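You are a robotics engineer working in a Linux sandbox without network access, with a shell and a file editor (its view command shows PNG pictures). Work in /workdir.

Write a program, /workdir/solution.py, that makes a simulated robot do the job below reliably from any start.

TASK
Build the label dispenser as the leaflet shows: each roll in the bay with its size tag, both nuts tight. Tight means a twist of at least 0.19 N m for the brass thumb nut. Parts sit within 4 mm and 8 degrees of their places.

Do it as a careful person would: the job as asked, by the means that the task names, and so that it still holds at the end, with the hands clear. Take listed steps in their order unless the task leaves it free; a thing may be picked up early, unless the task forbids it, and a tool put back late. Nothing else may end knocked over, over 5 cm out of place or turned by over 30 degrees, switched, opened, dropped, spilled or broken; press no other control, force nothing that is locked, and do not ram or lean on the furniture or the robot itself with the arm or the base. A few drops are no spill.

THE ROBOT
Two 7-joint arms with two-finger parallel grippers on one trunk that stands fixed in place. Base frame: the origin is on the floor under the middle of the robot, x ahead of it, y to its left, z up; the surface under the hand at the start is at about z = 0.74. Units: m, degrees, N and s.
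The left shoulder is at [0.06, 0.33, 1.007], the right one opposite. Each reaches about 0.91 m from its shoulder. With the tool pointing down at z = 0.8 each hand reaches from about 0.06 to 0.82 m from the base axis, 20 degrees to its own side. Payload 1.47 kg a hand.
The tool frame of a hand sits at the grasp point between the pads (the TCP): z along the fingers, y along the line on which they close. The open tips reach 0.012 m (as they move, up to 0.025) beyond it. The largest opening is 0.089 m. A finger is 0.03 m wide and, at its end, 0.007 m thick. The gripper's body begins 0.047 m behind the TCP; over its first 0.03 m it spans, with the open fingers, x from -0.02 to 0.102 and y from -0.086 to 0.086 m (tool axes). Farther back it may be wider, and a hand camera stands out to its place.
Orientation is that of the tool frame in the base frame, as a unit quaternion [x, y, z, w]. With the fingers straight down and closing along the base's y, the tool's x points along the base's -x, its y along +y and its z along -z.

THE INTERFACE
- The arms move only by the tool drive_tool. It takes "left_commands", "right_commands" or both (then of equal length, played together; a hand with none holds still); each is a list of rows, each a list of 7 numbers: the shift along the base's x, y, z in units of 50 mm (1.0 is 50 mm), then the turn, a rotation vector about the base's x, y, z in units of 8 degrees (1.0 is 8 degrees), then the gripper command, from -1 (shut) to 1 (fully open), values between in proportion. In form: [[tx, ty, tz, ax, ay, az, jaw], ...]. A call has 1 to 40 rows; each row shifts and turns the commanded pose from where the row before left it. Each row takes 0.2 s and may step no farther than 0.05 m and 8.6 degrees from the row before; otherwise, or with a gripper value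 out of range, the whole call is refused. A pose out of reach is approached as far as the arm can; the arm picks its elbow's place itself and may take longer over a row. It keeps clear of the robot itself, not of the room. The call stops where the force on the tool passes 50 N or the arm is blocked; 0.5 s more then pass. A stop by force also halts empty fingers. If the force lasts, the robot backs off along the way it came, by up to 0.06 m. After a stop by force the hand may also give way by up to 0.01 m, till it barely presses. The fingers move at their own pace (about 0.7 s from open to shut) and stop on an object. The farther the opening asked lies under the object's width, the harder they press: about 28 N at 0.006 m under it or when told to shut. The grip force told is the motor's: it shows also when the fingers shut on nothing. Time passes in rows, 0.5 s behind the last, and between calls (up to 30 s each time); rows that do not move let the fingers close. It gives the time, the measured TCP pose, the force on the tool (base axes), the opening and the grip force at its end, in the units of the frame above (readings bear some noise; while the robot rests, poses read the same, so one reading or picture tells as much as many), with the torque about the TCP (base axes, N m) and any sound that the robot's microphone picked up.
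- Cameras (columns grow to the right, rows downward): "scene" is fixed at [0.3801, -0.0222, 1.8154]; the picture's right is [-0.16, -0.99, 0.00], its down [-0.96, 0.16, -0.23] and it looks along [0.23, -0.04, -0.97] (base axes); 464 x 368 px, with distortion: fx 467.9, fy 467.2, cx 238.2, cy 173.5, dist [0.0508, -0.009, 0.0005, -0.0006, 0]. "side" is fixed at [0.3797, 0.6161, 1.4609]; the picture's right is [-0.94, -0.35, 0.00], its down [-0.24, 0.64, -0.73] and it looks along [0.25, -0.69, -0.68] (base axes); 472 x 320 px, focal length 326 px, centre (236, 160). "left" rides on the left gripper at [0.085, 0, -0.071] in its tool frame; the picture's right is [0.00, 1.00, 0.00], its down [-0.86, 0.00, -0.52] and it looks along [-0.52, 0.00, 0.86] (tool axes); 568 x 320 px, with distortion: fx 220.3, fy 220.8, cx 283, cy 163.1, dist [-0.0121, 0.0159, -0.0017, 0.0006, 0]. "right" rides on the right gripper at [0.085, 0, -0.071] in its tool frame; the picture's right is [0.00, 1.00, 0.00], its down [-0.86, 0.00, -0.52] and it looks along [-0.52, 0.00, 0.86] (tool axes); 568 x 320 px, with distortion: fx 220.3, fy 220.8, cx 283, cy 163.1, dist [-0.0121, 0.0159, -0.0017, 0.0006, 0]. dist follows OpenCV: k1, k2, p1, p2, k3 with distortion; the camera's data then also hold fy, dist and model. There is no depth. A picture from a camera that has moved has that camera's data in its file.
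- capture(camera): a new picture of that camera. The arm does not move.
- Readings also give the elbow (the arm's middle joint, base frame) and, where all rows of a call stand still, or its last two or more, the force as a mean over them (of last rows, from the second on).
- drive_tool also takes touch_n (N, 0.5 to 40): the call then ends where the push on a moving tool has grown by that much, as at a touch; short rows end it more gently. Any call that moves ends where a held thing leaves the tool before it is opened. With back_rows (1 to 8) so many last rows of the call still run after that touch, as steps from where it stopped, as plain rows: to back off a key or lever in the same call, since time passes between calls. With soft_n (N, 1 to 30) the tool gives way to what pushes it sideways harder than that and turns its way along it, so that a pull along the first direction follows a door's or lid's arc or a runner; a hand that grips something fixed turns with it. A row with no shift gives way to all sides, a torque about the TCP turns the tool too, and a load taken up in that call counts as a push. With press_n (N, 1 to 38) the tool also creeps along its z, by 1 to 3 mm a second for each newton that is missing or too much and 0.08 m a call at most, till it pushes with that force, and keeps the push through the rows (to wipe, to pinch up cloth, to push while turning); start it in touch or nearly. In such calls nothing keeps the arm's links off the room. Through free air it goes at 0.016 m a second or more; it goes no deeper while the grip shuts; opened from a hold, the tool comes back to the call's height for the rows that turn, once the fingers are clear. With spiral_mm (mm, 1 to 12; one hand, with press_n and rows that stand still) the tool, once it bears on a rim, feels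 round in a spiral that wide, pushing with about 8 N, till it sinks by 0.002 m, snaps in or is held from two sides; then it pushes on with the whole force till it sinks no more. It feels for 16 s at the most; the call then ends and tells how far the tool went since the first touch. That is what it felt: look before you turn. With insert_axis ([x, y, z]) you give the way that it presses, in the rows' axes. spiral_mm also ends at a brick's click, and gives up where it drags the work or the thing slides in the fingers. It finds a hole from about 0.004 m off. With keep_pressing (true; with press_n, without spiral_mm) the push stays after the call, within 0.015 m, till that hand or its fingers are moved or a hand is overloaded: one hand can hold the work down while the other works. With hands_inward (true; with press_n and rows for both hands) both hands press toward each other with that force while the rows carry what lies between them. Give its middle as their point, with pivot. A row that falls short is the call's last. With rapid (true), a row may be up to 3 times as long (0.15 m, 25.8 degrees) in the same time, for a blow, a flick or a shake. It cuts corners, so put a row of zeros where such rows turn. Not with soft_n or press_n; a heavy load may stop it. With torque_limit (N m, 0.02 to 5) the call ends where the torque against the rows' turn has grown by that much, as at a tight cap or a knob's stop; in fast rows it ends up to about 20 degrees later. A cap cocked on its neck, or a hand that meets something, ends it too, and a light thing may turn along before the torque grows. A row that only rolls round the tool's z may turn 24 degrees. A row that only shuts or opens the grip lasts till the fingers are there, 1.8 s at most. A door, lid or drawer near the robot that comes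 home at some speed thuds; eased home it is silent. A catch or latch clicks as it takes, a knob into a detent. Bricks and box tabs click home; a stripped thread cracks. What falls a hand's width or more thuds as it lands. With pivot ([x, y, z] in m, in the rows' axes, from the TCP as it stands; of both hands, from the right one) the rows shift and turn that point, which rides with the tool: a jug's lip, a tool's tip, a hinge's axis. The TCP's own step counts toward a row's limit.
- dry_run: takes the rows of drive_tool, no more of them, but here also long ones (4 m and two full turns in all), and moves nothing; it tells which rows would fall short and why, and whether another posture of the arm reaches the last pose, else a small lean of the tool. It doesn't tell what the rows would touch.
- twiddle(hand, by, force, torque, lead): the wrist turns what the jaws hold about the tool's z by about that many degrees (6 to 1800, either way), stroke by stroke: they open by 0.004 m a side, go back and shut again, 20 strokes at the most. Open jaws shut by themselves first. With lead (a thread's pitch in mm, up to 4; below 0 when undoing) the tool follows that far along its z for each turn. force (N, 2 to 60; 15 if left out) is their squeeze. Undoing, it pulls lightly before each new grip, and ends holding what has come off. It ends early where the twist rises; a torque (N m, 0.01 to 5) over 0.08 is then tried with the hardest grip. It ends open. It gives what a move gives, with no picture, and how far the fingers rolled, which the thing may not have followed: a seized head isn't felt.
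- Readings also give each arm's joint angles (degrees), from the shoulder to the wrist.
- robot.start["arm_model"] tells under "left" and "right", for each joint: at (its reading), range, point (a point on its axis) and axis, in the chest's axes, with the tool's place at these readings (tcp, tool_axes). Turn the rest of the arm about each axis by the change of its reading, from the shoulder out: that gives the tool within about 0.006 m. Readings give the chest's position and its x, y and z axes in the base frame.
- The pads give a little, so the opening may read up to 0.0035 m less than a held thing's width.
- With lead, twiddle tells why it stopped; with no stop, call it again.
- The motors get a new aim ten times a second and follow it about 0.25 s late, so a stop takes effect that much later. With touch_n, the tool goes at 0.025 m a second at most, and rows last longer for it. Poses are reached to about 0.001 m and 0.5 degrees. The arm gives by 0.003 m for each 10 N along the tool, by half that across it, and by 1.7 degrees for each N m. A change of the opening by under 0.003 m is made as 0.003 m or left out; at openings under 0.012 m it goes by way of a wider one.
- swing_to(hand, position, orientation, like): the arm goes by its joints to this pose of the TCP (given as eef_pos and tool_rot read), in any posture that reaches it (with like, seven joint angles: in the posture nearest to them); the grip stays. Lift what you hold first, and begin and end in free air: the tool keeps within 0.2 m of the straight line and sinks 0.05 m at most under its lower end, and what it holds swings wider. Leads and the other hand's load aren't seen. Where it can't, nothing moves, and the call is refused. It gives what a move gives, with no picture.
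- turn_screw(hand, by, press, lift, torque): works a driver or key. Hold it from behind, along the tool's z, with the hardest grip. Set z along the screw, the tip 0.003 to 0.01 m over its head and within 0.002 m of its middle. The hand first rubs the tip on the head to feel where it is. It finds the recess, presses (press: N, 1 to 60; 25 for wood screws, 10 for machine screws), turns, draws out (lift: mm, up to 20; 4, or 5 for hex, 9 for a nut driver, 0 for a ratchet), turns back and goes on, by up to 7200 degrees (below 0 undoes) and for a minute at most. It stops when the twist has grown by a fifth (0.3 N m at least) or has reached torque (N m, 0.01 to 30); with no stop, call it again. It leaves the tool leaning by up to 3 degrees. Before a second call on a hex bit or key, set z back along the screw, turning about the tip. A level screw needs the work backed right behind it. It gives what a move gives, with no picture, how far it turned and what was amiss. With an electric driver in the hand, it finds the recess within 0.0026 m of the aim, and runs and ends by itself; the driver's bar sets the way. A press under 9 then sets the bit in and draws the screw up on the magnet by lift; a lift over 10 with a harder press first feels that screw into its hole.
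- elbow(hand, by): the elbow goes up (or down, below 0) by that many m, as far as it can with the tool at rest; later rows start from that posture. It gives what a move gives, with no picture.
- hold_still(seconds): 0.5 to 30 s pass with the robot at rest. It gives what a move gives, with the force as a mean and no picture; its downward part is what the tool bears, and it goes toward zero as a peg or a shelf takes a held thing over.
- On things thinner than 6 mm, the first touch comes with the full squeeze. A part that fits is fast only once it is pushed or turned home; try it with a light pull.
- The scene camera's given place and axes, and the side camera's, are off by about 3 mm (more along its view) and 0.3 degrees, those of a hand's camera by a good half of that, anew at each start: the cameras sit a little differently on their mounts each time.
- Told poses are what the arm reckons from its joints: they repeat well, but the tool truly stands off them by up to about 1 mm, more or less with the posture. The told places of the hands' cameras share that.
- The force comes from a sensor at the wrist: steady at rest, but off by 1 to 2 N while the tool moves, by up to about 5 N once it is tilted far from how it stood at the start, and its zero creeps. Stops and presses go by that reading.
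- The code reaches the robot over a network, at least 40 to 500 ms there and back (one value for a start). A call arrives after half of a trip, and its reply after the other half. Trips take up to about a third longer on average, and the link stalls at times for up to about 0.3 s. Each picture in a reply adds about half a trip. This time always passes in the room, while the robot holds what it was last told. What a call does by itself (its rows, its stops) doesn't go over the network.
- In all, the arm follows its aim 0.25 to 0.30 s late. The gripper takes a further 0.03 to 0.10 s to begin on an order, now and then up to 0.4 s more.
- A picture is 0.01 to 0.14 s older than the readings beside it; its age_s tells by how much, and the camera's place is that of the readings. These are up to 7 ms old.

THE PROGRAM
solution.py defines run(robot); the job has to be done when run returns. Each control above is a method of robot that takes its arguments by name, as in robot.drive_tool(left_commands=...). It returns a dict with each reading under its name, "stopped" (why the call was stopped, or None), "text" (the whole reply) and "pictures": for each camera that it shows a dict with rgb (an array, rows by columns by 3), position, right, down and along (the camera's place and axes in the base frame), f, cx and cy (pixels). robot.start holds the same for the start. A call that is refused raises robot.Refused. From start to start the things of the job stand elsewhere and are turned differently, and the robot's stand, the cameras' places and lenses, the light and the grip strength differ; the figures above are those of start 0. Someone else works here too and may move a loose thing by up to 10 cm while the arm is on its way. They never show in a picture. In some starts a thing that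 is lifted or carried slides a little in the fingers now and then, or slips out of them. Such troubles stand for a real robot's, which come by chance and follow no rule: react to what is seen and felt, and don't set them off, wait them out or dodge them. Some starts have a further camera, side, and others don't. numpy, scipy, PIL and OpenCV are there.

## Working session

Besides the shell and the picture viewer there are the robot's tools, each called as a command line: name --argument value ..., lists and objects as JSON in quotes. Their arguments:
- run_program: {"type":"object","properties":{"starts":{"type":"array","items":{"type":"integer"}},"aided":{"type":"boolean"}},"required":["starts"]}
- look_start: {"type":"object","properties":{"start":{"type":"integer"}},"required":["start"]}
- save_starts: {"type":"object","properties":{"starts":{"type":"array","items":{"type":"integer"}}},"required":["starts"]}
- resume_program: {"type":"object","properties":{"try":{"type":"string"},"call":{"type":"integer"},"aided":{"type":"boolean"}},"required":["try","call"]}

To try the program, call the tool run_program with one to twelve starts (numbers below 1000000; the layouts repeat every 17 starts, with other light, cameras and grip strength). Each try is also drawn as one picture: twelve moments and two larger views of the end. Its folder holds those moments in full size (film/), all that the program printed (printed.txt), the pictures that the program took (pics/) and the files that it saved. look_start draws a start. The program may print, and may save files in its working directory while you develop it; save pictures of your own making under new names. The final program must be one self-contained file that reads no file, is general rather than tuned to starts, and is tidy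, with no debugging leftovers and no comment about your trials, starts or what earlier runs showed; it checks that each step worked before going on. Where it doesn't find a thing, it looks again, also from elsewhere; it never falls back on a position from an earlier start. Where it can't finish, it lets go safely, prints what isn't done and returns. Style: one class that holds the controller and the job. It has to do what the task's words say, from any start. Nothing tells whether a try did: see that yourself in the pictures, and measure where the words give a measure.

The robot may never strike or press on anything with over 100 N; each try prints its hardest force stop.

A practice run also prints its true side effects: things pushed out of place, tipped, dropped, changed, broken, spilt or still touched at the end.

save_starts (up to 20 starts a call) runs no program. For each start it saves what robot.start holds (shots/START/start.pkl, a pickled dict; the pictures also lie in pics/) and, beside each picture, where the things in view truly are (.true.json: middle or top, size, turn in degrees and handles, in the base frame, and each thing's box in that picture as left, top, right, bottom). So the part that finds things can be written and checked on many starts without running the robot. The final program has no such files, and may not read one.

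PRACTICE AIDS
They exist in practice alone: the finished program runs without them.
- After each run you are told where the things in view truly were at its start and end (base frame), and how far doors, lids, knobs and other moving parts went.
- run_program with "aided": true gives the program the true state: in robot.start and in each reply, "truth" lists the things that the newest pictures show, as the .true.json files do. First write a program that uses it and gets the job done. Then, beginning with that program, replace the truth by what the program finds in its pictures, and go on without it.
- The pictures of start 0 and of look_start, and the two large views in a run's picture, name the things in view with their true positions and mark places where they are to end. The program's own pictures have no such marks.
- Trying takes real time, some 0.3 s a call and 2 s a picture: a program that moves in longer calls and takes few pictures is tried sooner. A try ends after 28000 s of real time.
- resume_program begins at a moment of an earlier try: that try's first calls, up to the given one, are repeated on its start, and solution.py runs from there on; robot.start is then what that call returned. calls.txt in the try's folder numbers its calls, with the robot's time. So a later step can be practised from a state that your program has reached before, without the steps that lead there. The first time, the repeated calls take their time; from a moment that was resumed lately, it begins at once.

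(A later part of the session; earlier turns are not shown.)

```bash
cd /workdir && cat src/d_parts.py src/e_search.py
```

```text
# ---------------------------------------------------------------- the kit (sizes in mm)

DIRECTIONS = np.array([[np.sqrt(1 - z * z) * np.cos(2.4 * k), np.sqrt(1 - z * z) * np.sin(2.4 * k), z]
                       for k, z in enumerate(np.linspace(-.99, .99, 100))])


def both(low, high):
    """A span and its mirror image."""
    return (low, high), (-high, -low)


def mirrored(outline):
    return outline, [(-a, b) for a, b in outline]


def make_base():
    pieces = [box((-94.6, 94.6), (-154.6, 154.6), (0, 8))]
    for y in (-134, -67, 0, 67, 134):
        pieces += [box(np.add(x, 33), np.add(w, y), (8, 21)) for x in both(39, 55) for w in both(3.5, 6.3)]
        pieces += [box(np.add(x, 33), (y - 6.3, y + 6.3), (8, 21)) for x in both(57.1, 59.6)]
    for y in (-100.5, -33.5, 33.5, 100.5):
        pieces += [box(np.add(x, -85.3), (y - 15.6, y + 15.6), (8, 15)) for x in both(3, 5.1)]
        pieces += [box((-90.4, -80.2), np.add(w, y), (8, 15)) for w in both(16.7, 18.6)]
    for y in (-140, 140):
        pieces += [cylinder(2, 8, 8, 20, (-57, y)), cylinder(2, 3, 20, 44.5, (-57, y))]
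    return make_kind('base', solid(pieces, step=4), 'slate', [np.eye(3)], [np.eye(3)], None, entry=0)


def grips(anchors, closing, width, depths, offsets=(0,)):
    """Tool poses in a part's frame that shut along an axis on anchor points, from all sides.

    The anchor lies so deep behind the fingertips and so far off the pads' middle; the
    first of each choice is the best."""
    poses, costs = [], []
    for (i, anchor), (j, deep), offset, sign, a in product(
            enumerate(anchors), enumerate(depths), offsets, (1, -1), range(0, 360, 15)):
        z = turn(closing, a) @ np.roll(closing, 1)
        R = np.c_[np.cross(sign * closing, z), sign * closing, z]
        poses.append(pose((np.array(anchor) - R @ [offset, 0, fingertip(width) - deep]) * MM, R))
        costs.append(.4 * bool(i) + .5 * j + .06 * abs(offset))
    return Record(poses=np.array(poses), costs=np.array(costs), width=width)


def make_aspects(model, colours, colour):
    """For each of DIRECTIONS, the part's area and probes that show from there.

    Two in three lie on the part and carry its colours; every third lies just outside its outline."""
    margin = min(2 * MM + .05 * model.radius, 6 * MM)
    points, wanted, areas = [], [], []
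    for d in DIRECTIONS:
        flat = np.eye(3) - np.outer(d, d)
        facing = model.normals @ d
        on = np.flatnonzero((facing > min(.2, facing[colours >= 0].max() - .01)) & (colours >= 0))
        on = on[::len(on) // 400 + 1]
        hidden = blocked(model, d, model.skin[on])
        on = on[hidden <= hidden.all()]
        on = np.resize(on[spread_out(model.skin[on] @ flat, 64)], (32, 2))
        edges, tangents = contour(model, d)
        side = margin * unit(np.cross(tangents, d))
        off = np.vstack([edges + side, edges - side])[::len(edges) // 200 * 2 + 1]
        off = off[~blocked(model, d, 2 * off - d, .5 * margin)]
        off = off[np.resize(spread_out(off @ flat, 32), (32, 1))]
        points.append(np.concatenate([model.skin[on], off], 1).reshape(-1, 3))
        wanted.append(np.c_[colours[on], np.full(32, colour)].ravel())
        areas.append(np.maximum(facing, 0).sum() * (1.5 * model.step) ** 2)
    return Record(points=np.float32(points), colours=np.array(wanted), areas=np.array(areas))


def make_kind(name, model, colour, symmetries, rests, holds, entry, drop=0., paint=None):
    """rests: turns in which the part can lie, the way it is built in first. entry: how far it is lowered
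    between its neighbours. drop: how far above its seat it is then let go."""
    colour = COLOURS.index(colour)
    colours = np.full(len(model.skin), colour)
    if paint:
        colours = paint(model.skin / MM, model.normals, colours)
    chosen = np.random.default_rng(0).permutation(np.flatnonzero(colours >= 0))[:300]
    probes = Record(points=model.skin[chosen], normals=model.normals[chosen], colours=colours[chosen])
    return Record(name=name, model=model, colour=colour, probes=probes, aspects=make_aspects(model, colours, colour),
                  rests=rests, grips=holds, symmetries=np.array([pose(rotation=R) for R in symmetries]),
                  round=len(symmetries) > 8, glossy=name == 'roller', threaded=name == 'nut',
                  entry=entry * MM, drop=drop * MM, length=np.eye(3)[np.ptp(model.corners, axis=0).argmax()])


def make_kit():
    """The parts in the leaflet's order, each with its seat in the frame of the base."""
    same, crosswise, level = np.eye(3), turn(Z, 90), turn(X, 90)
    half = [same, turn(Z, 180)]
    spin = [turn(Z, a) for a in range(0, 360, 15)]
    flat = [same, level, level.T]
    tooth = [(28.7, -9.4), (55, -9.4), (55, 24), (52, 27), (31.4, 27), (28.7, 20.3)]
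    middle = [(-19.3, -9.4), (19.3, -9.4), (19.3, 20.3), (16.6, 27), (-16.6, 27), (-19.3, 20.3)]
    bar = [(-55, 7.5), (55, 7.5), (55, 24), (52, 27), (-52, 27), (-55, 24)]
    cheek = make_kind(
        'cheek', solid([box((-55, 55), (-2, 2), (-27, -9.4))] +
                       [prism(1, outline, -2, 2) for outline in (middle, *mirrored(tooth))]),
        'black', half, flat, grips([(0, 0, 10)], Y, 4, (12, 6)), entry=13)
    divider = make_kind(
        'divider', solid([prism(1, bar, -2, 2)] + [box(x, (-2, 2), (-27, 7.5)) for x in both(36.2, 55)]),
        'orange', half, flat, grips([(0, 0, 17)], Y, 4, (10, 6)), entry=30)
    roller = make_kind(
        'roller', solid([cylinder(2, 8, -129.7, 129.7), cylinder(2, 3.8, -143, 143)]), 'silver',
        [a @ b for a in (same, turn(X, 180)) for b in spin], [level],
        grips([(0, 0, 0), (0, 0, 25), (0, 0, -25)], Y, 16, (7,)), entry=40)
    strip = solid([box((-152, 152), (-9, 9), (-2, 2))], [(2, (x, 0, z), 3.7) for x in (-140, 140) for z in (-2, 2)])
    peel, brake = (make_kind(name, strip, colour, [a @ b for a in half for b in (same, turn(X, 180))], [same],
                             grips([(0, 0, 0)], Y, 18, depths), entry=entry, drop=drop)
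                   for name, colour, depths, entry, drop in (('silver strip', 'silver', (7, 4.5), 25, 0),
                                                             ('red strip', 'red', (4.5,), 16, 4)))
    nut = make_kind(
        'nut', solid([cylinder(2, 12.3, -3.15, 8.25), cylinder(2, 8.9, -8.25, -3.15)],
                     [(2, (0, 0, z), 3) for z in (-8.25, 8.25)], step=1.5), 'brass',
        spin, [same, level, turn(X, 180)], grips([(0, 0, 2.5)], Y, 26, (4.5, 2), (0, 6, -6, 10.5, -10.5)),
        entry=9, drop=6)
    seats = [(cheek, (33, y, 35), same) for y in (134, -134)]
    seats += [(roller, (x, 0, 30), level) for x in (57, 9)]
    seats += [(divider, (33, y, 35), same) for y in (67, 0, -67)]
    seats += [(peel, (-57, 0, 22), crosswise), (brake, (-57, 0, 27.2), crosswise)]
    seats += [(nut, (-57, y, 38.2), same) for y in (140, -140)]
    sizes = (('XL', 'green', 34, -100.5), ('L', 'red', 36, -33.5), ('M', 'blue', 38, 33.5), ('S', 'yellow', 32, 100.5))

    def lettered(points, normals, colours):
        return np.where((points[:, 2] < -8) | (np.abs(points[:, 0]) < 9) & (points[:, 2] < 12), -1, colours)

    for size, colour, _, y in sizes:
        tag = make_kind(size + ' tag', solid([box((-14.9, 14.9), (-1.5, 1.5), (-16, 15.8))], step=2), colour,
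                        half, flat, grips([(0, 0, 8)], Y, 3, (8, 4)), entry=8, paint=lettered)
        seats.append((tag, (-85.5, y, 24), crosswise))
    for size, colour, r, y in sizes:
        def paint(points, normals, colours, r=r):
            ring = np.abs(np.hypot(*points[:, :2].T) - (r + 11) / 2) < (r - 23) / 2
            printed = np.select([points[:, 2] < 10, points[:, 2] > 15], [COLOURS.index('print'), COLOURS.index('tint')], -1)
            return np.where(np.abs(normals[:, 2]) < .5, printed, np.where(ring, colours, -1))
        height = 30 + np.sqrt((r + 8) ** 2 - 24 ** 2)
        roll = make_kind(size + ' roll', solid([cylinder(2, r, -29, 29)], [(2, (0, 0, z), 12.5) for z in (-29, 29)]),
                         colour, spin, [level, same, turn(X, 180)], grips([(0, 0, 0)], Y, 2 * r, (9,)),
                         entry=62 - height + r, paint=paint)
        seats.append((roll, (33, y, height), level))
    return [Record(kind=kind, seat=pose(np.array(at) * MM, R)) for kind, at, R in seats]


# ---------------------------------------------------------------- the hand (sizes in mm, tool frame)

def fingertip(opening):
    """How far the fingertips reach beyond the grasp point."""
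    return np.sqrt(55 ** 2 - (opening / 2 - 9) ** 2) - 29.9


def finger_outline(half_width, tip, chamfer, length):
    side = [(half_width, tip - length), (half_width, tip - chamfer), (half_width - chamfer, tip)]
    return side + [(-x, z) for x, z in side[::-1]]


@cache
def hand_model(opening):
    """The gripper's solid, the part of it that its own camera sees, and points on fingers and body."""
    h, tip = opening / 2, fingertip(opening)
    fingers = [prism(1, finger_outline(16, tip, 2, 20), *y) for y in both(h, h + 6.5)]
    fingers += [box((-16, 16), y, (tip - 44, tip - 18.5)) for y in both(h, h + 12)]
    link = [(h + 4, tip - 40), (h + 18, tip - 40), (h + 42, tip - 60), (h + 42, -80), (min(h + 4, 12), -80),
            (min(h + 4, 12), -58)]
    palm = [prism(0, outline, -17, 17) for outline in mirrored(link)]
    palm += [box((-21, 27), (-50, 50), (-80, -47)), box((-48, 36), (-52, 52), (-150, -77))]
    rest = [box((64, 104), (-18, 18), (-95, -51)), box((20, 80), (-8, 8), (-135, -85)), cylinder(2, 48, -290, -150)]
    fine, coarse = solid(fingers, step=3.5), solid(palm + rest, step=11)
    return Record(whole=solid(fingers + palm + rest, step=30), seen=solid(fingers + palm, step=30),
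                  fingers=np.vstack([fine.points, fine.skin]), body=np.vstack([coarse.points, coarse.skin]))


def fingertip_model(opening):
    """The fingers' ends as they show in the hand's own picture."""
    h, tip = opening / 2, fingertip(opening) - 1.75
    return solid([prism(1, finger_outline(14.6, tip - .3, 1.8, 36), *y) for y in both(h, h + 1.5)] +
                 [prism(1, finger_outline(16.05, tip, 2, 36), *y) for y in both(h + 1.5, h + 6.5)], step=1.5)


# The leaflet leans back behind the base.
LEAFLET = solid([prism(1, [(115, 0), (380, 0), (380, 300)], -190, 210)], step=200)


# ---------------------------------------------------------------- finding parts

def open_pixels(view, known):
    """A map, at a third of the picture's size, of where no known thing covers the view."""
    grid = np.stack(np.meshgrid(*(np.arange(1, n + 2, 3) for n in view.size)), -1)
    eye = view.pose[:3, 3]
    far = eye + 2 * sight_lines(view, grid)
    free = np.ones(len(far), bool)
    for model, T, grow in list(known) + view.blockers:
        back = inverse(T)
        free &= ~blocked(model, apply(back, eye), apply(back, far), grow)
    return free.reshape(grid.shape[:2])


def colours_at(view, free, points, colours):
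    """How well points (camera frame) match colours, and whether nothing known hides them."""
    pixels = project(view, points)
    u, v = np.moveaxis(np.clip(pixels + .5, 0, view.size - 1).astype(np.int32), -1, 0)
    return view.colours[colours, v, u] / np.float32(255), free[v // 3, u // 3] & in_picture(view, pixels, 0)


def colour_score(kind, views, masks, poses, count=96):
    """For many poses at once, how far the pictures have the part's colours within its outline and not round it."""
    aspects, (score, agreed, asked) = kind.aspects, np.zeros((3, len(poses)))
    gain, toll = np.resize(np.float32([1.5, 1.5, -3.6]), count), np.resize(np.float32([.22, .22, 0]), count)
    for view, free in zip(views, masks):
        C = (inverse(view.pose) @ poses).astype(np.float32)
        reach = kind.model.radius * view.focal[0] / np.maximum(C[:, 2, 3], .05)
        near = in_picture(view, project(view, C[:, :3, 3]), -reach[:, None])
        R, centres = C[near, :3, :3], C[near, None, :3, 3]
        side = (-(centres @ R)[:, 0] @ DIRECTIONS.T).argmax(1)
        colours = aspects.colours[side, :count]
        match, shown = colours_at(view, free, aspects.points[side, :count] @ np.swapaxes(R, 1, 2) + centres, colours)
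        size = np.minimum(aspects.areas[side] * view.focal[0] ** 2 / (centres[:, 0] ** 2).sum(1) / 300, 1)
        score[near] += size * ((match * gain - toll) * shown).mean(1)
        own = shown & (colours == kind.colour) & (gain > 0)
        agreed[near] += size * (match * own).mean(1)
        asked[near] += size * own.mean(1)
    return np.minimum(score, score * agreed / (asked + .1))


def scattered(poses, spread, count, rng, frame=np.eye(3)):
    """Random poses round each of the given ones; spread is in m and rad along the frame's axes."""
    noise = (rng.normal(size=(len(poses), count, 6)) * spread).reshape(-1, 2, 3) @ frame.T
    noise[::count] = 0
    result = np.repeat(poses, count, 0)
    result[:, :3, 3] += noise[:, 0]
    result[:, :3, :3] = Rotation.from_rotvec(noise[:, 1]).as_matrix() @ result[:, :3, :3]
    return result


def resting_poses(kind, views, masks, levels, area, rng, count=60000):
    """Random ways for a part to lie on given levels in an area (middle, half sizes), where the pictures have its colour."""
    eyes, rays = np.zeros((2, 0, 3))
    for view, free in zip(views, masks):
        v, u = np.nonzero(view.colours[kind.colour] > 150)
        pixels = rng.permutation(np.c_[u, v][free[v // 3, u // 3]])[:6000]
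        if len(pixels):
            rays = np.vstack([rays, sight_lines(view, pixels)])
            eyes = np.vstack([eyes, np.tile(view.pose[:3, 3], (len(pixels), 1))])

    def reaching(heights):
        return eyes + rays * ((heights - eyes[:, 2]) / np.minimum(rays[:, 2], -1e-3))[:, None]

    inside = np.flatnonzero((np.abs(reaching(max(levels))[:, :2] - area[0][:2]) < np.add(area[1], .03)).all(1))
    if not len(inside):
        return np.zeros((0, 4, 4))
    pick = rng.choice(inside, count)
    eyes, rays = eyes[pick], rays[pick]
    rests = np.array(kind.rests + kind.rests[:1])
    which = rng.integers(len(rests), size=count)
    poses = np.tile(np.eye(4), (count, 1, 1))
    yaws = rng.uniform(0, 4, (count, 1))
    yaws[::3] = np.round(yaws[::3])  # things on trays tend to lie square
    poses[:, :3, :3] = Rotation.from_rotvec(yaws * np.pi / 2 * Z).as_matrix() @ rests[which]
    poses[:, 2, 3] = rng.choice(levels, count) - (kind.model.corners @ rests[:, 2].T).min(0)[which]
    own = kind.probes.points[kind.probes.colours == kind.colour]
    offsets = (poses[:, :3, :3] @ rng.choice(own, count)[..., None])[..., 0]
    spots = reaching(poses[:, 2, 3] + offsets[:, 2])
    poses[:, :2, 3] = (spots - offsets)[:, :2]
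    agreed, asked = np.zeros((2, count))
    for view, free in zip(views, masks):
        match, shown = colours_at(view, free, apply(inverse(view.pose), spots), kind.colour)
        agreed, asked = agreed + match * shown, asked + shown
    _, cell, crowd = np.unique(np.round(spots[:, :2] / .025) @ [1, 1000], return_inverse=True, return_counts=True)
    chance = (agreed / (asked + 1)) ** 2 / (crowd[cell] + 30) * (np.abs(poses[:, :2, 3] - area[0][:2]) < area[1]).all(1)
    best = np.argsort(-chance / rng.random(count))[:count // 6]
    return poses[best[chance[best] > 0]]


def outline_gap(kind, A, B):
    """How far (m) the part's ends are apart in two poses, its symmetries aside."""
    error = gap(A, nearest_twin(kind, B, A))
    return np.linalg.norm(error[:3]) + np.linalg.norm(error[3:]) * kind.model.radius


def nearest_twin(kind, T, other):
    """Of the poses that look the same as T, the one that is turned most like the other."""
    twins = T @ kind.symmetries
    twin = twins[np.einsum('nij,ij->n', twins[:, :3, :3], other[:3, :3]).argmax()]
    if kind.round:
        R = twin[:3, :3].T @ other[:3, :3]
        twin = twin @ pose(rotation=turn(Z, np.arctan2(R[1, 0] - R[0, 1], R[0, 0] + R[1, 1]) / DEG))
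    return twin


def settled(kind, T):
    """T with a round part's y axis level, and without a tilt that is too small to be real."""
    if kind.round:
        axis = T[:3, 2]
        y = unit(np.cross(Z if abs(axis[2]) < .95 else X, axis))
        T = pose(T[:3, 3], np.c_[np.cross(y, axis), y, axis])
    up = T[:3, :3] @ (np.eye(3)[np.abs(T[2, :3]).argmax()] * np.sign(T[2, :3]))
    tilt = np.cross(up, Z)
    return nudged(T, np.r_[0, 0, 0, tilt]) if np.linalg.norm(tilt) * kind.model.radius < 2.5 * MM else T


def best_poses(kind, views, masks, poses, spread, rng, count, frame=np.eye(3)):
    """Distinct poses among the given ones that fit the colours best, each improved by random steps."""
    def distinct(poses, scores, count, apart):
        kept = []
        ends = np.abs(poses[:, :3, :3]) @ kind.model.corners.max(0)
        marks = np.c_[poses[:, :3, 3], ends, poses[:, :3, 2] * kind.model.radius * (len(kind.symmetries) == 24)]
        while len(kept) < count and len(scores) and scores.max() > -np.inf:
            kept.append(scores.argmax())
            scores[np.linalg.norm(marks - marks[kept[-1]], axis=1) < apart] = -np.inf
        return poses[kept]

    size = kind.model.radius
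    poses = distinct(poses, colour_score(kind, views, masks, poses, 36), 4 * count, .25 * min(size, .06))
    if not len(poses):
        return poses
    for scale, probes in ((1.5, 48), (1, 48), (.7, 48), (.5, 96), (.35, 96), (.25, 96), (.15, 96)):
        trials = scattered(poses, np.multiply(spread, scale), 40, rng, frame)
        scores = colour_score(kind, views, masks, trials, probes).reshape(len(poses), -1)
        poses = trials.reshape(len(poses), -1, 4, 4)[np.arange(len(poses)), scores.argmax(1)]
        if scale < .6:
            poses = distinct(poses, scores.max(1), count, .15 * min(size, .04))
    return poses


def judge(kind, views, T, known):
    """How well a pose agrees with the pictures: shares of edges and of colours found, and points in view.

    Pictures from near count for more."""
    sums, count, probes = np.zeros((3, 2)), 0, kind.probes
    for view in views:
        C = inverse(view.pose) @ T
        points, tangents = visible_edges(view, kind.model, T, known)
        if len(points) > 8:
            offset, weight = match_edges(view, *edge_lines(view, C, points, tangents), 1.)
            edges = np.minimum(weight / .3, 1) * np.exp(-.5 * (offset / .9) ** 2)
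            seen = (unit(inverse(C)[:3, 3] - probes.points) * probes.normals).sum(1) > .2
            seen[seen] = in_sight(view, apply(T, probes.points[seen]), known)
            u, v = (project(view, apply(C, probes.points[seen])) + .5).astype(int).T
            colours = view.colours[probes.colours[seen], v, u] / 255
            nearness = min((view.focal[0] / max(C[2, 3], .1) / 1000) ** 2, 2)
            sums += nearness * np.array([(a.sum(), len(a)) for a in (edges, colours, colours[probes.colours[seen] == kind.colour])])
            count += len(points)
    edges, *colours = (sums[:, 0] + [0, 2, 2]) / (sums[:, 1] + [1, 4, 4])
    return Record(pose=T, edges=edges, colour=min(colours), seen=count / len(kind.model.points), quality=edges * min(colours))


def loose_spread(kind):
    """How well the pose of a part that has been found is known."""
    swing = min(7 * DEG, 2.5 * MM / kind.model.radius)
    return np.array([2 * MM, 2 * MM, 1.5 * MM, swing / 3, swing / 3, swing])


def convincing(fit):
    return fit.edges > .5 and fit.colour > .4 and fit.seen > .4


def edge_terms(kind, views, T, known, count=10000):
    """For each view that shows the part, up to so many of its visible edge points and their tangents."""
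    terms = [(view, *visible_edges(view, kind.model, T, known)) for view in views]
    return [(view, p[::len(p) // count + 1], t[::len(p) // count + 1]) for view, p, t in terms if len(p) > 8]


def edge_score(terms, poses):
    """For many poses at once, how much of the part's edges falls on edges in the pictures."""
    score = np.zeros(len(poses))
    for view, points, tangents in terms:
        if len(points):
            pixels, normals = edge_lines(view, inverse(view.pose) @ poses, points, tangents)
            strength = (contrast(view, pixels, normals) ** 2).sum(-1) * in_picture(view, pixels)
            score += (strength / (strength + .05 ** 2)).sum(1)
    return score


def shaken(kind, views, T, known, spread, rng, frame=np.eye(3)):
    """The pose near T with the best edge score."""
    terms = edge_terms(kind, views, T, known, 120)
    poses = T[None]
    for scale, count, keep in ((1, 400, 8), (.4, 40, 4), (.15, 40, 1)):
        poses = scattered(poses, np.multiply(spread, scale), count, rng, frame)
        poses = poses[np.argsort(-edge_score(terms, poses), kind='stable')[:keep]]
    return poses[0]


def slid(kind, views, T, known, reach):
    """A long part slid along itself, by reach at most, to where its ends and holes show."""
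    terms = []
    for view, points, tangents in edge_terms(kind, views, T, known):
        across = np.abs(tangents @ kind.length) < .6
        terms.append((view, points[across], tangents[across]))
    shifts = np.linspace(-reach, reach, 2 * int(reach / MM) + 1)
    poses = np.array([T @ pose(shift * kind.length) for shift in shifts])
    return poses[((edge_score(terms, poses) + 1) * (1 - .2 * np.abs(shifts) / reach)).argmax()]


def refine(kind, views, T, known, spread, frame=np.eye(3), reaches=((3, 2.5, 2, 1.5), (1.2, 1, .8, .7))):
    """Fits a pose to the pictures' edges and judges it."""
    for stage in reaches:
        terms = edge_terms(kind, views, T, known, 400)
        backs = [inverse(view.pose) for view, _, _ in terms]

        def moved(x, start=T):
            return nudged(start, np.r_[frame @ x[:3], frame @ x[3:]])

        T = moved(align(terms, lambda x: backs @ moved(x) if terms else [], spread, stage)[0])
    return judge(kind, views, T, known)


def anchor(view, base, known):
    """Takes the arm's small error of place out of a view, by where the base shows in it."""
    points, tangents = visible_edges(view, base.kind.model, base.pose, known, 2)
    if len(points) > 60:
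        x = align([(view, points, tangents)], lambda x: [inverse(nudged(view.pose, x)) @ base.pose],
                  [.6 * MM] * 3 + [.08 * DEG] * 3, (2, 1.5, 1.2, 1, .8))[0]
        view.pose = nudged(view.pose, x)
```

```bash
cd /workdir && cat src/f_ground.py src/g_motion.py
```

```text
# ---------------------------------------------------------------- height maps (1 mm cells, base frame)

MAP_CORNER, MAP_SIZE = np.array([100, -770]), np.array([900, 1500])


def cells(points):
    """Row and column of the map under points."""
    index = np.clip((points[..., :2] * 1000 - MAP_CORNER).astype(np.int32), 0, MAP_SIZE - 1)
    return index[..., 0], index[..., 1]


def stamp(ground, model, T):
    """Raises a height map to the top of a model."""
    for piece in model.pieces:
        i, j = cells(apply(T, piece.ends.reshape(-1, 3)))
        x, y = (np.arange(k.min(), k.max() + 1) + corner + .5 for k, corner in zip((i, j), MAP_CORNER))
        normals = piece.planes[:, :3] @ T[:3, :3].T
        room = piece.planes[:, 3] + normals @ T[:3, 3] - (x[:, None, None] * normals[:, 0] + y[:, None] * normals[:, 1]) * MM
        up = normals[:, 2] > -1e-6
        levels = room / np.where(up, np.maximum(normals[:, 2], 1e-6), normals[:, 2])
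        top, bottom = levels[..., up].min(2), levels[..., ~up].max(2)
        window = ground[i.min():i.max() + 1, j.min():j.max() + 1]
        window[:] = np.where(top >= bottom, np.maximum(window, top), window)


def widened(ground, margin):
    """A height map with everything on it grown sideways by a margin (mm)."""
    shape = cv2.MORPH_ELLIPSE if margin < 8 else cv2.MORPH_RECT
    return cv2.dilate(ground, cv2.getStructuringElement(shape, (2 * margin + 1,) * 2))


def headroom(ground, poses, points):
    """For each pose, the least height of its points above a height map."""
    result = np.zeros(len(poses))
    for first in range(0, len(poses), 200):
        some = poses[first:first + 200].astype(np.float32)
        placed = points.astype(np.float32) @ np.swapaxes(some[:, :3, :3], 1, 2) + some[:, None, :3, 3]
        result[first:first + 200] = (placed[..., 2] - ground[cells(placed)]).min(1)
    return result


HAND_BALLS = np.array([[0, 28, -5, 30], [0, -28, -5, 30], [0, 45, -55, 45], [0, -45, -55, 45], [85, 0, -72, 34],
                       [0, 0, -110, 62], [0, 0, -180, 55], [0, 0, -250, 65]]) * MM


def arm_balls(arm, joints, load=()):
    """Spheres (x, y, z, radius) that cover an arm, its hand and the points (tool frame) of its load."""
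    tools, points, _ = forward(arm, joints)
    balls = np.vstack([HAND_BALLS] + [np.r_[p, 20 * MM] for p in load])
    centres = [balls[:, :3] @ np.swapaxes(tools[:, :3, :3], 1, 2) + tools[:, None, :3, 3]]
    for a, b in ((0, 3), (3, 5)):
        centres.append(points[:, a, None] + np.linspace(0, 1, 5)[:, None] * (points[:, b] - points[:, a])[:, None])
    radii = np.r_[balls[:, 3], np.full(10, .085)]
    return np.concatenate([np.concatenate(centres, 1), np.tile(radii[:, None], (len(joints), 1, 1))], 2)


def ball_gap(some, others):
    """For each row of spheres, its least distance from one set of spheres."""
    distance = np.linalg.norm(some[:, :, None, :3] - others[:, :3], axis=3)
    return (distance - some[:, :, None, 3] - others[:, 3]).min((1, 2))


# ---------------------------------------------------------------- the controller and the job

HANDS = ('left', 'right')
OTHER = dict(zip(HANDS, HANDS[::-1]))
WIDEST = 89  # mm between the open fingers
TWIST = .26  # N m on a tight nut
PITCH = 1.  # mm
LENS = np.array([85, 0, -70.7]) * MM  # a hand camera's place in its tool frame
LINK = solid([cylinder(2, 75, -40, 380)], step=100)
STAND = solid([box((-200, 165), (-465, 465), (650, 745)), box((-100, 50), (-80, 80), (0, 650))] +
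              [cylinder(2, 68, 745, 1000, (60, y)) for y in (330, -330)], step=100)


def downward(yaw, pitch=0.):
    """Tool orientation: fingers down, camera towards the robot; then pitched away from the camera and yawed."""
    return turn(Z, yaw) @ turn(Y, -pitch) @ np.diag([-1., 1, -1])


class Setback(Exception):
    """A step did not go as planned; it can be tried again."""


class Assembler:
    """Drives the robot, keeps track of where the parts are and builds the dispenser."""

    def __init__(self, robot):
        self.robot = robot
        self.state = dict(robot.start)
        self.rng = np.random.default_rng(0)
        chest = pose(self.state['chest position'], Rotation.from_matrix(np.array(self.state['chest axes']).T).as_matrix())
        self.arms = {hand: make_arm(self.state['arm_model'][hand], chest) for hand in HANDS}
        self.jaw = {hand: WIDEST for hand in HANDS}
        self.held = dict.fromkeys(HANDS)
        self.cast = {}
        self.mount = {camera: np.eye(4) for camera in (*HANDS, 'scene')}
        self.drift = {camera: np.zeros(3) for camera in self.mount}
        self.misreadings, self.lens = {}, {}
        for hand in HANDS:
            camera = camera_pose(self.state['pictures'][hand])
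            self.lens[hand] = pose(LENS, self.reading(hand)[:3, :3].T @ camera[:3, :3])
            self.misreadings[hand] = [camera[:3, 3] - apply(self.reading(hand), LENS)]
        self.table = .74
        self.base = Record(kind=make_base(), pose=None)
        self.parts = make_kit()
        for part in self.parts:
            part.pose, part.hold, part.done = None, None, False
        self.boards = np.zeros(MAP_SIZE, np.float32)
        self.wood, self.bare = np.ones(MAP_SIZE // 4, np.uint8), np.zeros(MAP_SIZE // 4, np.uint8)
        self.maps, self.failed = {}, []

    # ------------------------------------------------------------ readings

    def note(self, reply):
        self.state.update(reply)
        for hand, part in self.held.items():
            if part:
                part.pose = self.tool(hand) @ part.hold
        return reply

    def reading(self, hand):
        return pose(self.state[hand + '_eef_pos'], Rotation.from_quat(self.state[hand + '_tool_rot']).as_matrix())

    def tool(self, hand):
        """A tool's pose: its reading, corrected by what the pictures have shown."""
        return shifted(self.reading(hand), np.median(self.misreadings[hand][-15:], 0) + self.drift[hand])

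    def joints(self, hand):
        return np.array(self.state[hand + '_joint angles'])

    def opening(self, hand):
        return min(self.state[hand + '_opening'] / MM, WIDEST)

    def hand(self, hand):
        return hand_model(int(round(self.opening(hand))))

    # ------------------------------------------------------------ what stands in the way

    def lying(self, but=()):
        """The parts that are known to be on the table or in the dispenser."""
        return [p for p in self.parts if p.pose is not None and p.hold is None and not any(p is q for q in but)]

    def shapes(self, but=()):
        return [(p.kind.model, p.pose, .5 * MM) for p in self.lying(but)]

    def ground(self, margin, but=(), wary=False):
        """Height map, grown by a margin (mm).

        A wary one also allows for holders, for things beside the kit and for loose parts that get moved."""
        parts = self.lying(but) + [self.base] * (self.base.pose is not None)
        key = (wary, b''.join(p.pose.tobytes() for p in parts), self.boards.sum())
        if key not in self.maps:
            ground = self.boards + np.float32(self.table)
            if wary:
                ground[:] = self.table + .11
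                if parts:
                    i, j = cells(np.vstack([apply(p.pose, p.kind.model.corners) for p in parts]))
                    ground[:i.max() + 30, max(j.min() - 70, 0):j.max() + 70] = self.table + .025
                for part in (p for p in self.lying(but) if not p.done):
                    corners = apply(part.pose, part.kind.model.corners)
                    i, j = cells(corners)
                    window = ground[max(i.min() - 85, 0):i.max() + 85, max(j.min() - 85, 0):j.max() + 85]
                    window[:] = np.maximum(window, min(corners[:, 2].max(), self.table + .09))
            for part in parts:
                stamp(ground, part.kind.model, part.pose)
            if self.base.pose is not None:
                stamp(ground, LEAFLET, self.base.pose)
            self.maps = dict(list(self.maps.items())[-2:])
            self.maps[key] = {0: ground}
        levels = self.maps[key]
        if margin not in levels:
            levels[margin] = widened(levels[0], margin)
        return levels[margin]

    def load(self, hand, step):
        """Points (tool frame) on what a hand holds."""
        part = self.held[hand]
        if not part:
            return np.zeros((0, 3))
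        points = apply(part.hold, np.vstack([part.kind.model.points, part.kind.model.skin]))
        return points[np.unique(np.round(points / step), axis=0, return_index=True)[1]]

    def in_free_air(self, hand, tools, spare=0.):
        """Which tool poses keep the hand, as it is or opened, and its load well above everything."""
        models = [self.hand(hand)] + [hand_model(WIDEST)] * (not self.held[hand])
        points = np.vstack([m.fingers[::4] for m in models] + [models[-1].body, self.load(hand, 12 * MM)])
        return headroom(self.ground(16, wary=True), tools, points) > 12 * MM + spare

    def arm_gap(self, hand, joints):
        """For rows of joint angles, how far the arm is from the other one."""
        other = OTHER[hand]
        balls = arm_balls(self.arms[other], self.joints(other)[None], self.load(other, .03))[0]
        if self.held[other]:  # it is about to go down
            balls = np.vstack([balls, balls - [0, 0, self.held[other].kind.entry + .015, 0]])
        return ball_gap(arm_balls(self.arms[hand], joints, self.load(hand, .03)), balls)

    # ------------------------------------------------------------ moving

    def drive(self, hand, target=None, opening=None, step=.03, wait=1, **guard):
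        """A straight move and a change of the opening (mm). Tells why it stopped early, if it did."""
        if opening is not None:
            self.jaw[hand] = opening
        jaw = float(np.clip(2 * self.jaw[hand] / WIDEST - 1, -1, 1))
        rows = [[0.] * 6 + [jaw]] * wait
        if target is not None:
            error = gap(self.tool(hand), target)
            count = int(np.clip(max(np.linalg.norm(error[:3]) / step, np.linalg.norm(error[3:]) / (6 * DEG)) + 1, 1, 40 - wait))
            rows = [[*map(float, error / count / np.repeat([.05, 8 * DEG], 3)), jaw]] * count + rows
        return self.note(self.robot.drive_tool(**{hand + '_commands': rows}, **guard))['stopped']

    def glide(self, hand, target, exact=False, **how):
        """A straight move through free air."""
        for _ in range(3):
            stopped = self.drive(hand, target, **how)
            if stopped:
                raise Setback(stopped)
            if np.linalg.norm(gap(self.tool(hand), target)[:3]) < (.45 * MM if exact else 3 * MM):
                return
        if np.linalg.norm(gap(self.tool(hand), target)[:3]) > 3 * MM:
            raise Setback('the arm falls short')

    def swing(self, hand, target, joints):
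        """A move by the joints, in legs short enough to stay on the path that was checked. False if it is refused."""
        start = self.joints(hand)
        legs = int(np.abs(joints - start)[:6].max() / 60) + 1
        path = np.linspace(start, joints, legs + 1)[1:]
        target = shifted(target, (self.reading(hand) - self.tool(hand))[:3, 3])
        for T, like in zip([*forward(self.arms[hand], path)[0][:-1], target], path):
            try:
                reply = self.robot.swing_to(hand=hand, position=T[:3, 3].tolist(), like=like.tolist(),
                                            orientation=Rotation.from_matrix(T[:3, :3]).as_quat().tolist())
            except self.robot.Refused:
                return False
            if self.note(reply)['stopped']:
                raise Setback(reply['stopped'])
        return True

    def route(self, hand, target, spare):
        """The shortest way to a pose of the form: straight up, a swing with height to spare, straight down."""
        arm, lifts = self.arms[hand], np.array([0, .025, .05, .08, .12, .16, .2, .25])
        ends = []
        for T, roll in ((self.tool(hand), self.joints(hand)[6]), (target, None)):
            poses = np.array([shifted(T, lift * Z) for lift in lifts])
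            joints, reached = postures(arm, poses, roll)
            ends.append(Record(poses=poses, joints=joints, good=reached))
        up, down = ends
        up.joints[0], up.good[0] = self.joints(hand), True
        for end in ends:
            end.good = end.good & self.in_free_air(hand, end.poses, spare)
        pairs = product(np.flatnonzero(up.good), np.flatnonzero(down.good))
        for i, j in sorted(pairs, key=lambda pair: sum(pair) + np.count_nonzero(pair)):
            path = np.linspace(up.joints[i], down.joints[j], int(np.abs(down.joints[j] - up.joints[i]).max() / 2.5) + 2)
            if self.in_free_air(hand, forward(arm, path)[0], spare).all():
                room = self.arm_gap(hand, np.vstack([up.joints[:i + 1], path, down.joints[:j + 1]]))
                return Record(up=up.poses[i] if i else None, over=down.poses[j], joints=down.joints[j], down=j > 0,
                              crowded=room.min() < min(.02, room[0] - .005))

    def travel(self, hand, target, down=True, yielding=False):
        """Takes a hand to a pose, or without down to the free air above it; higher ways are tried after a refusal.

        If the arms would come close, the other one goes aside first, or a yielding one backs away from it."""
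        other = OTHER[hand]
        for spare in (0, .04, .08):
            way = self.route(hand, target, spare)
            if way and way.crowded:
                if yielding:
                    away = unit((self.tool(hand) - self.tool(other))[:3, 3] * [1, 1, 0])
                    self.glide(hand, shifted(self.tool(hand), .08 * away + .04 * Z))
                elif not self.held[other]:
                    self.park(other, yielding=True)
                way = self.route(hand, target, spare)
            if not way or way.crowded:
                break
            if way.up is not None:
                self.glide(hand, way.up)
            if self.swing(hand, way.over, way.joints):
                if way.down and down:
                    self.glide(hand, target)
                return
        self.failed.append(target)
        raise Setback('there is no free way for the %s hand' % hand)

    def park(self, hand, yielding=False):
        """Takes a hand aside."""
        side = np.sign(self.arms[hand].points[0, 1])
        target = pose([.36, .54 * side, self.table + .25], downward(120 * side))
        if np.linalg.norm(gap(self.tool(hand), target)[:3]) > .01:
            self.travel(hand, target, yielding=yielding)
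```

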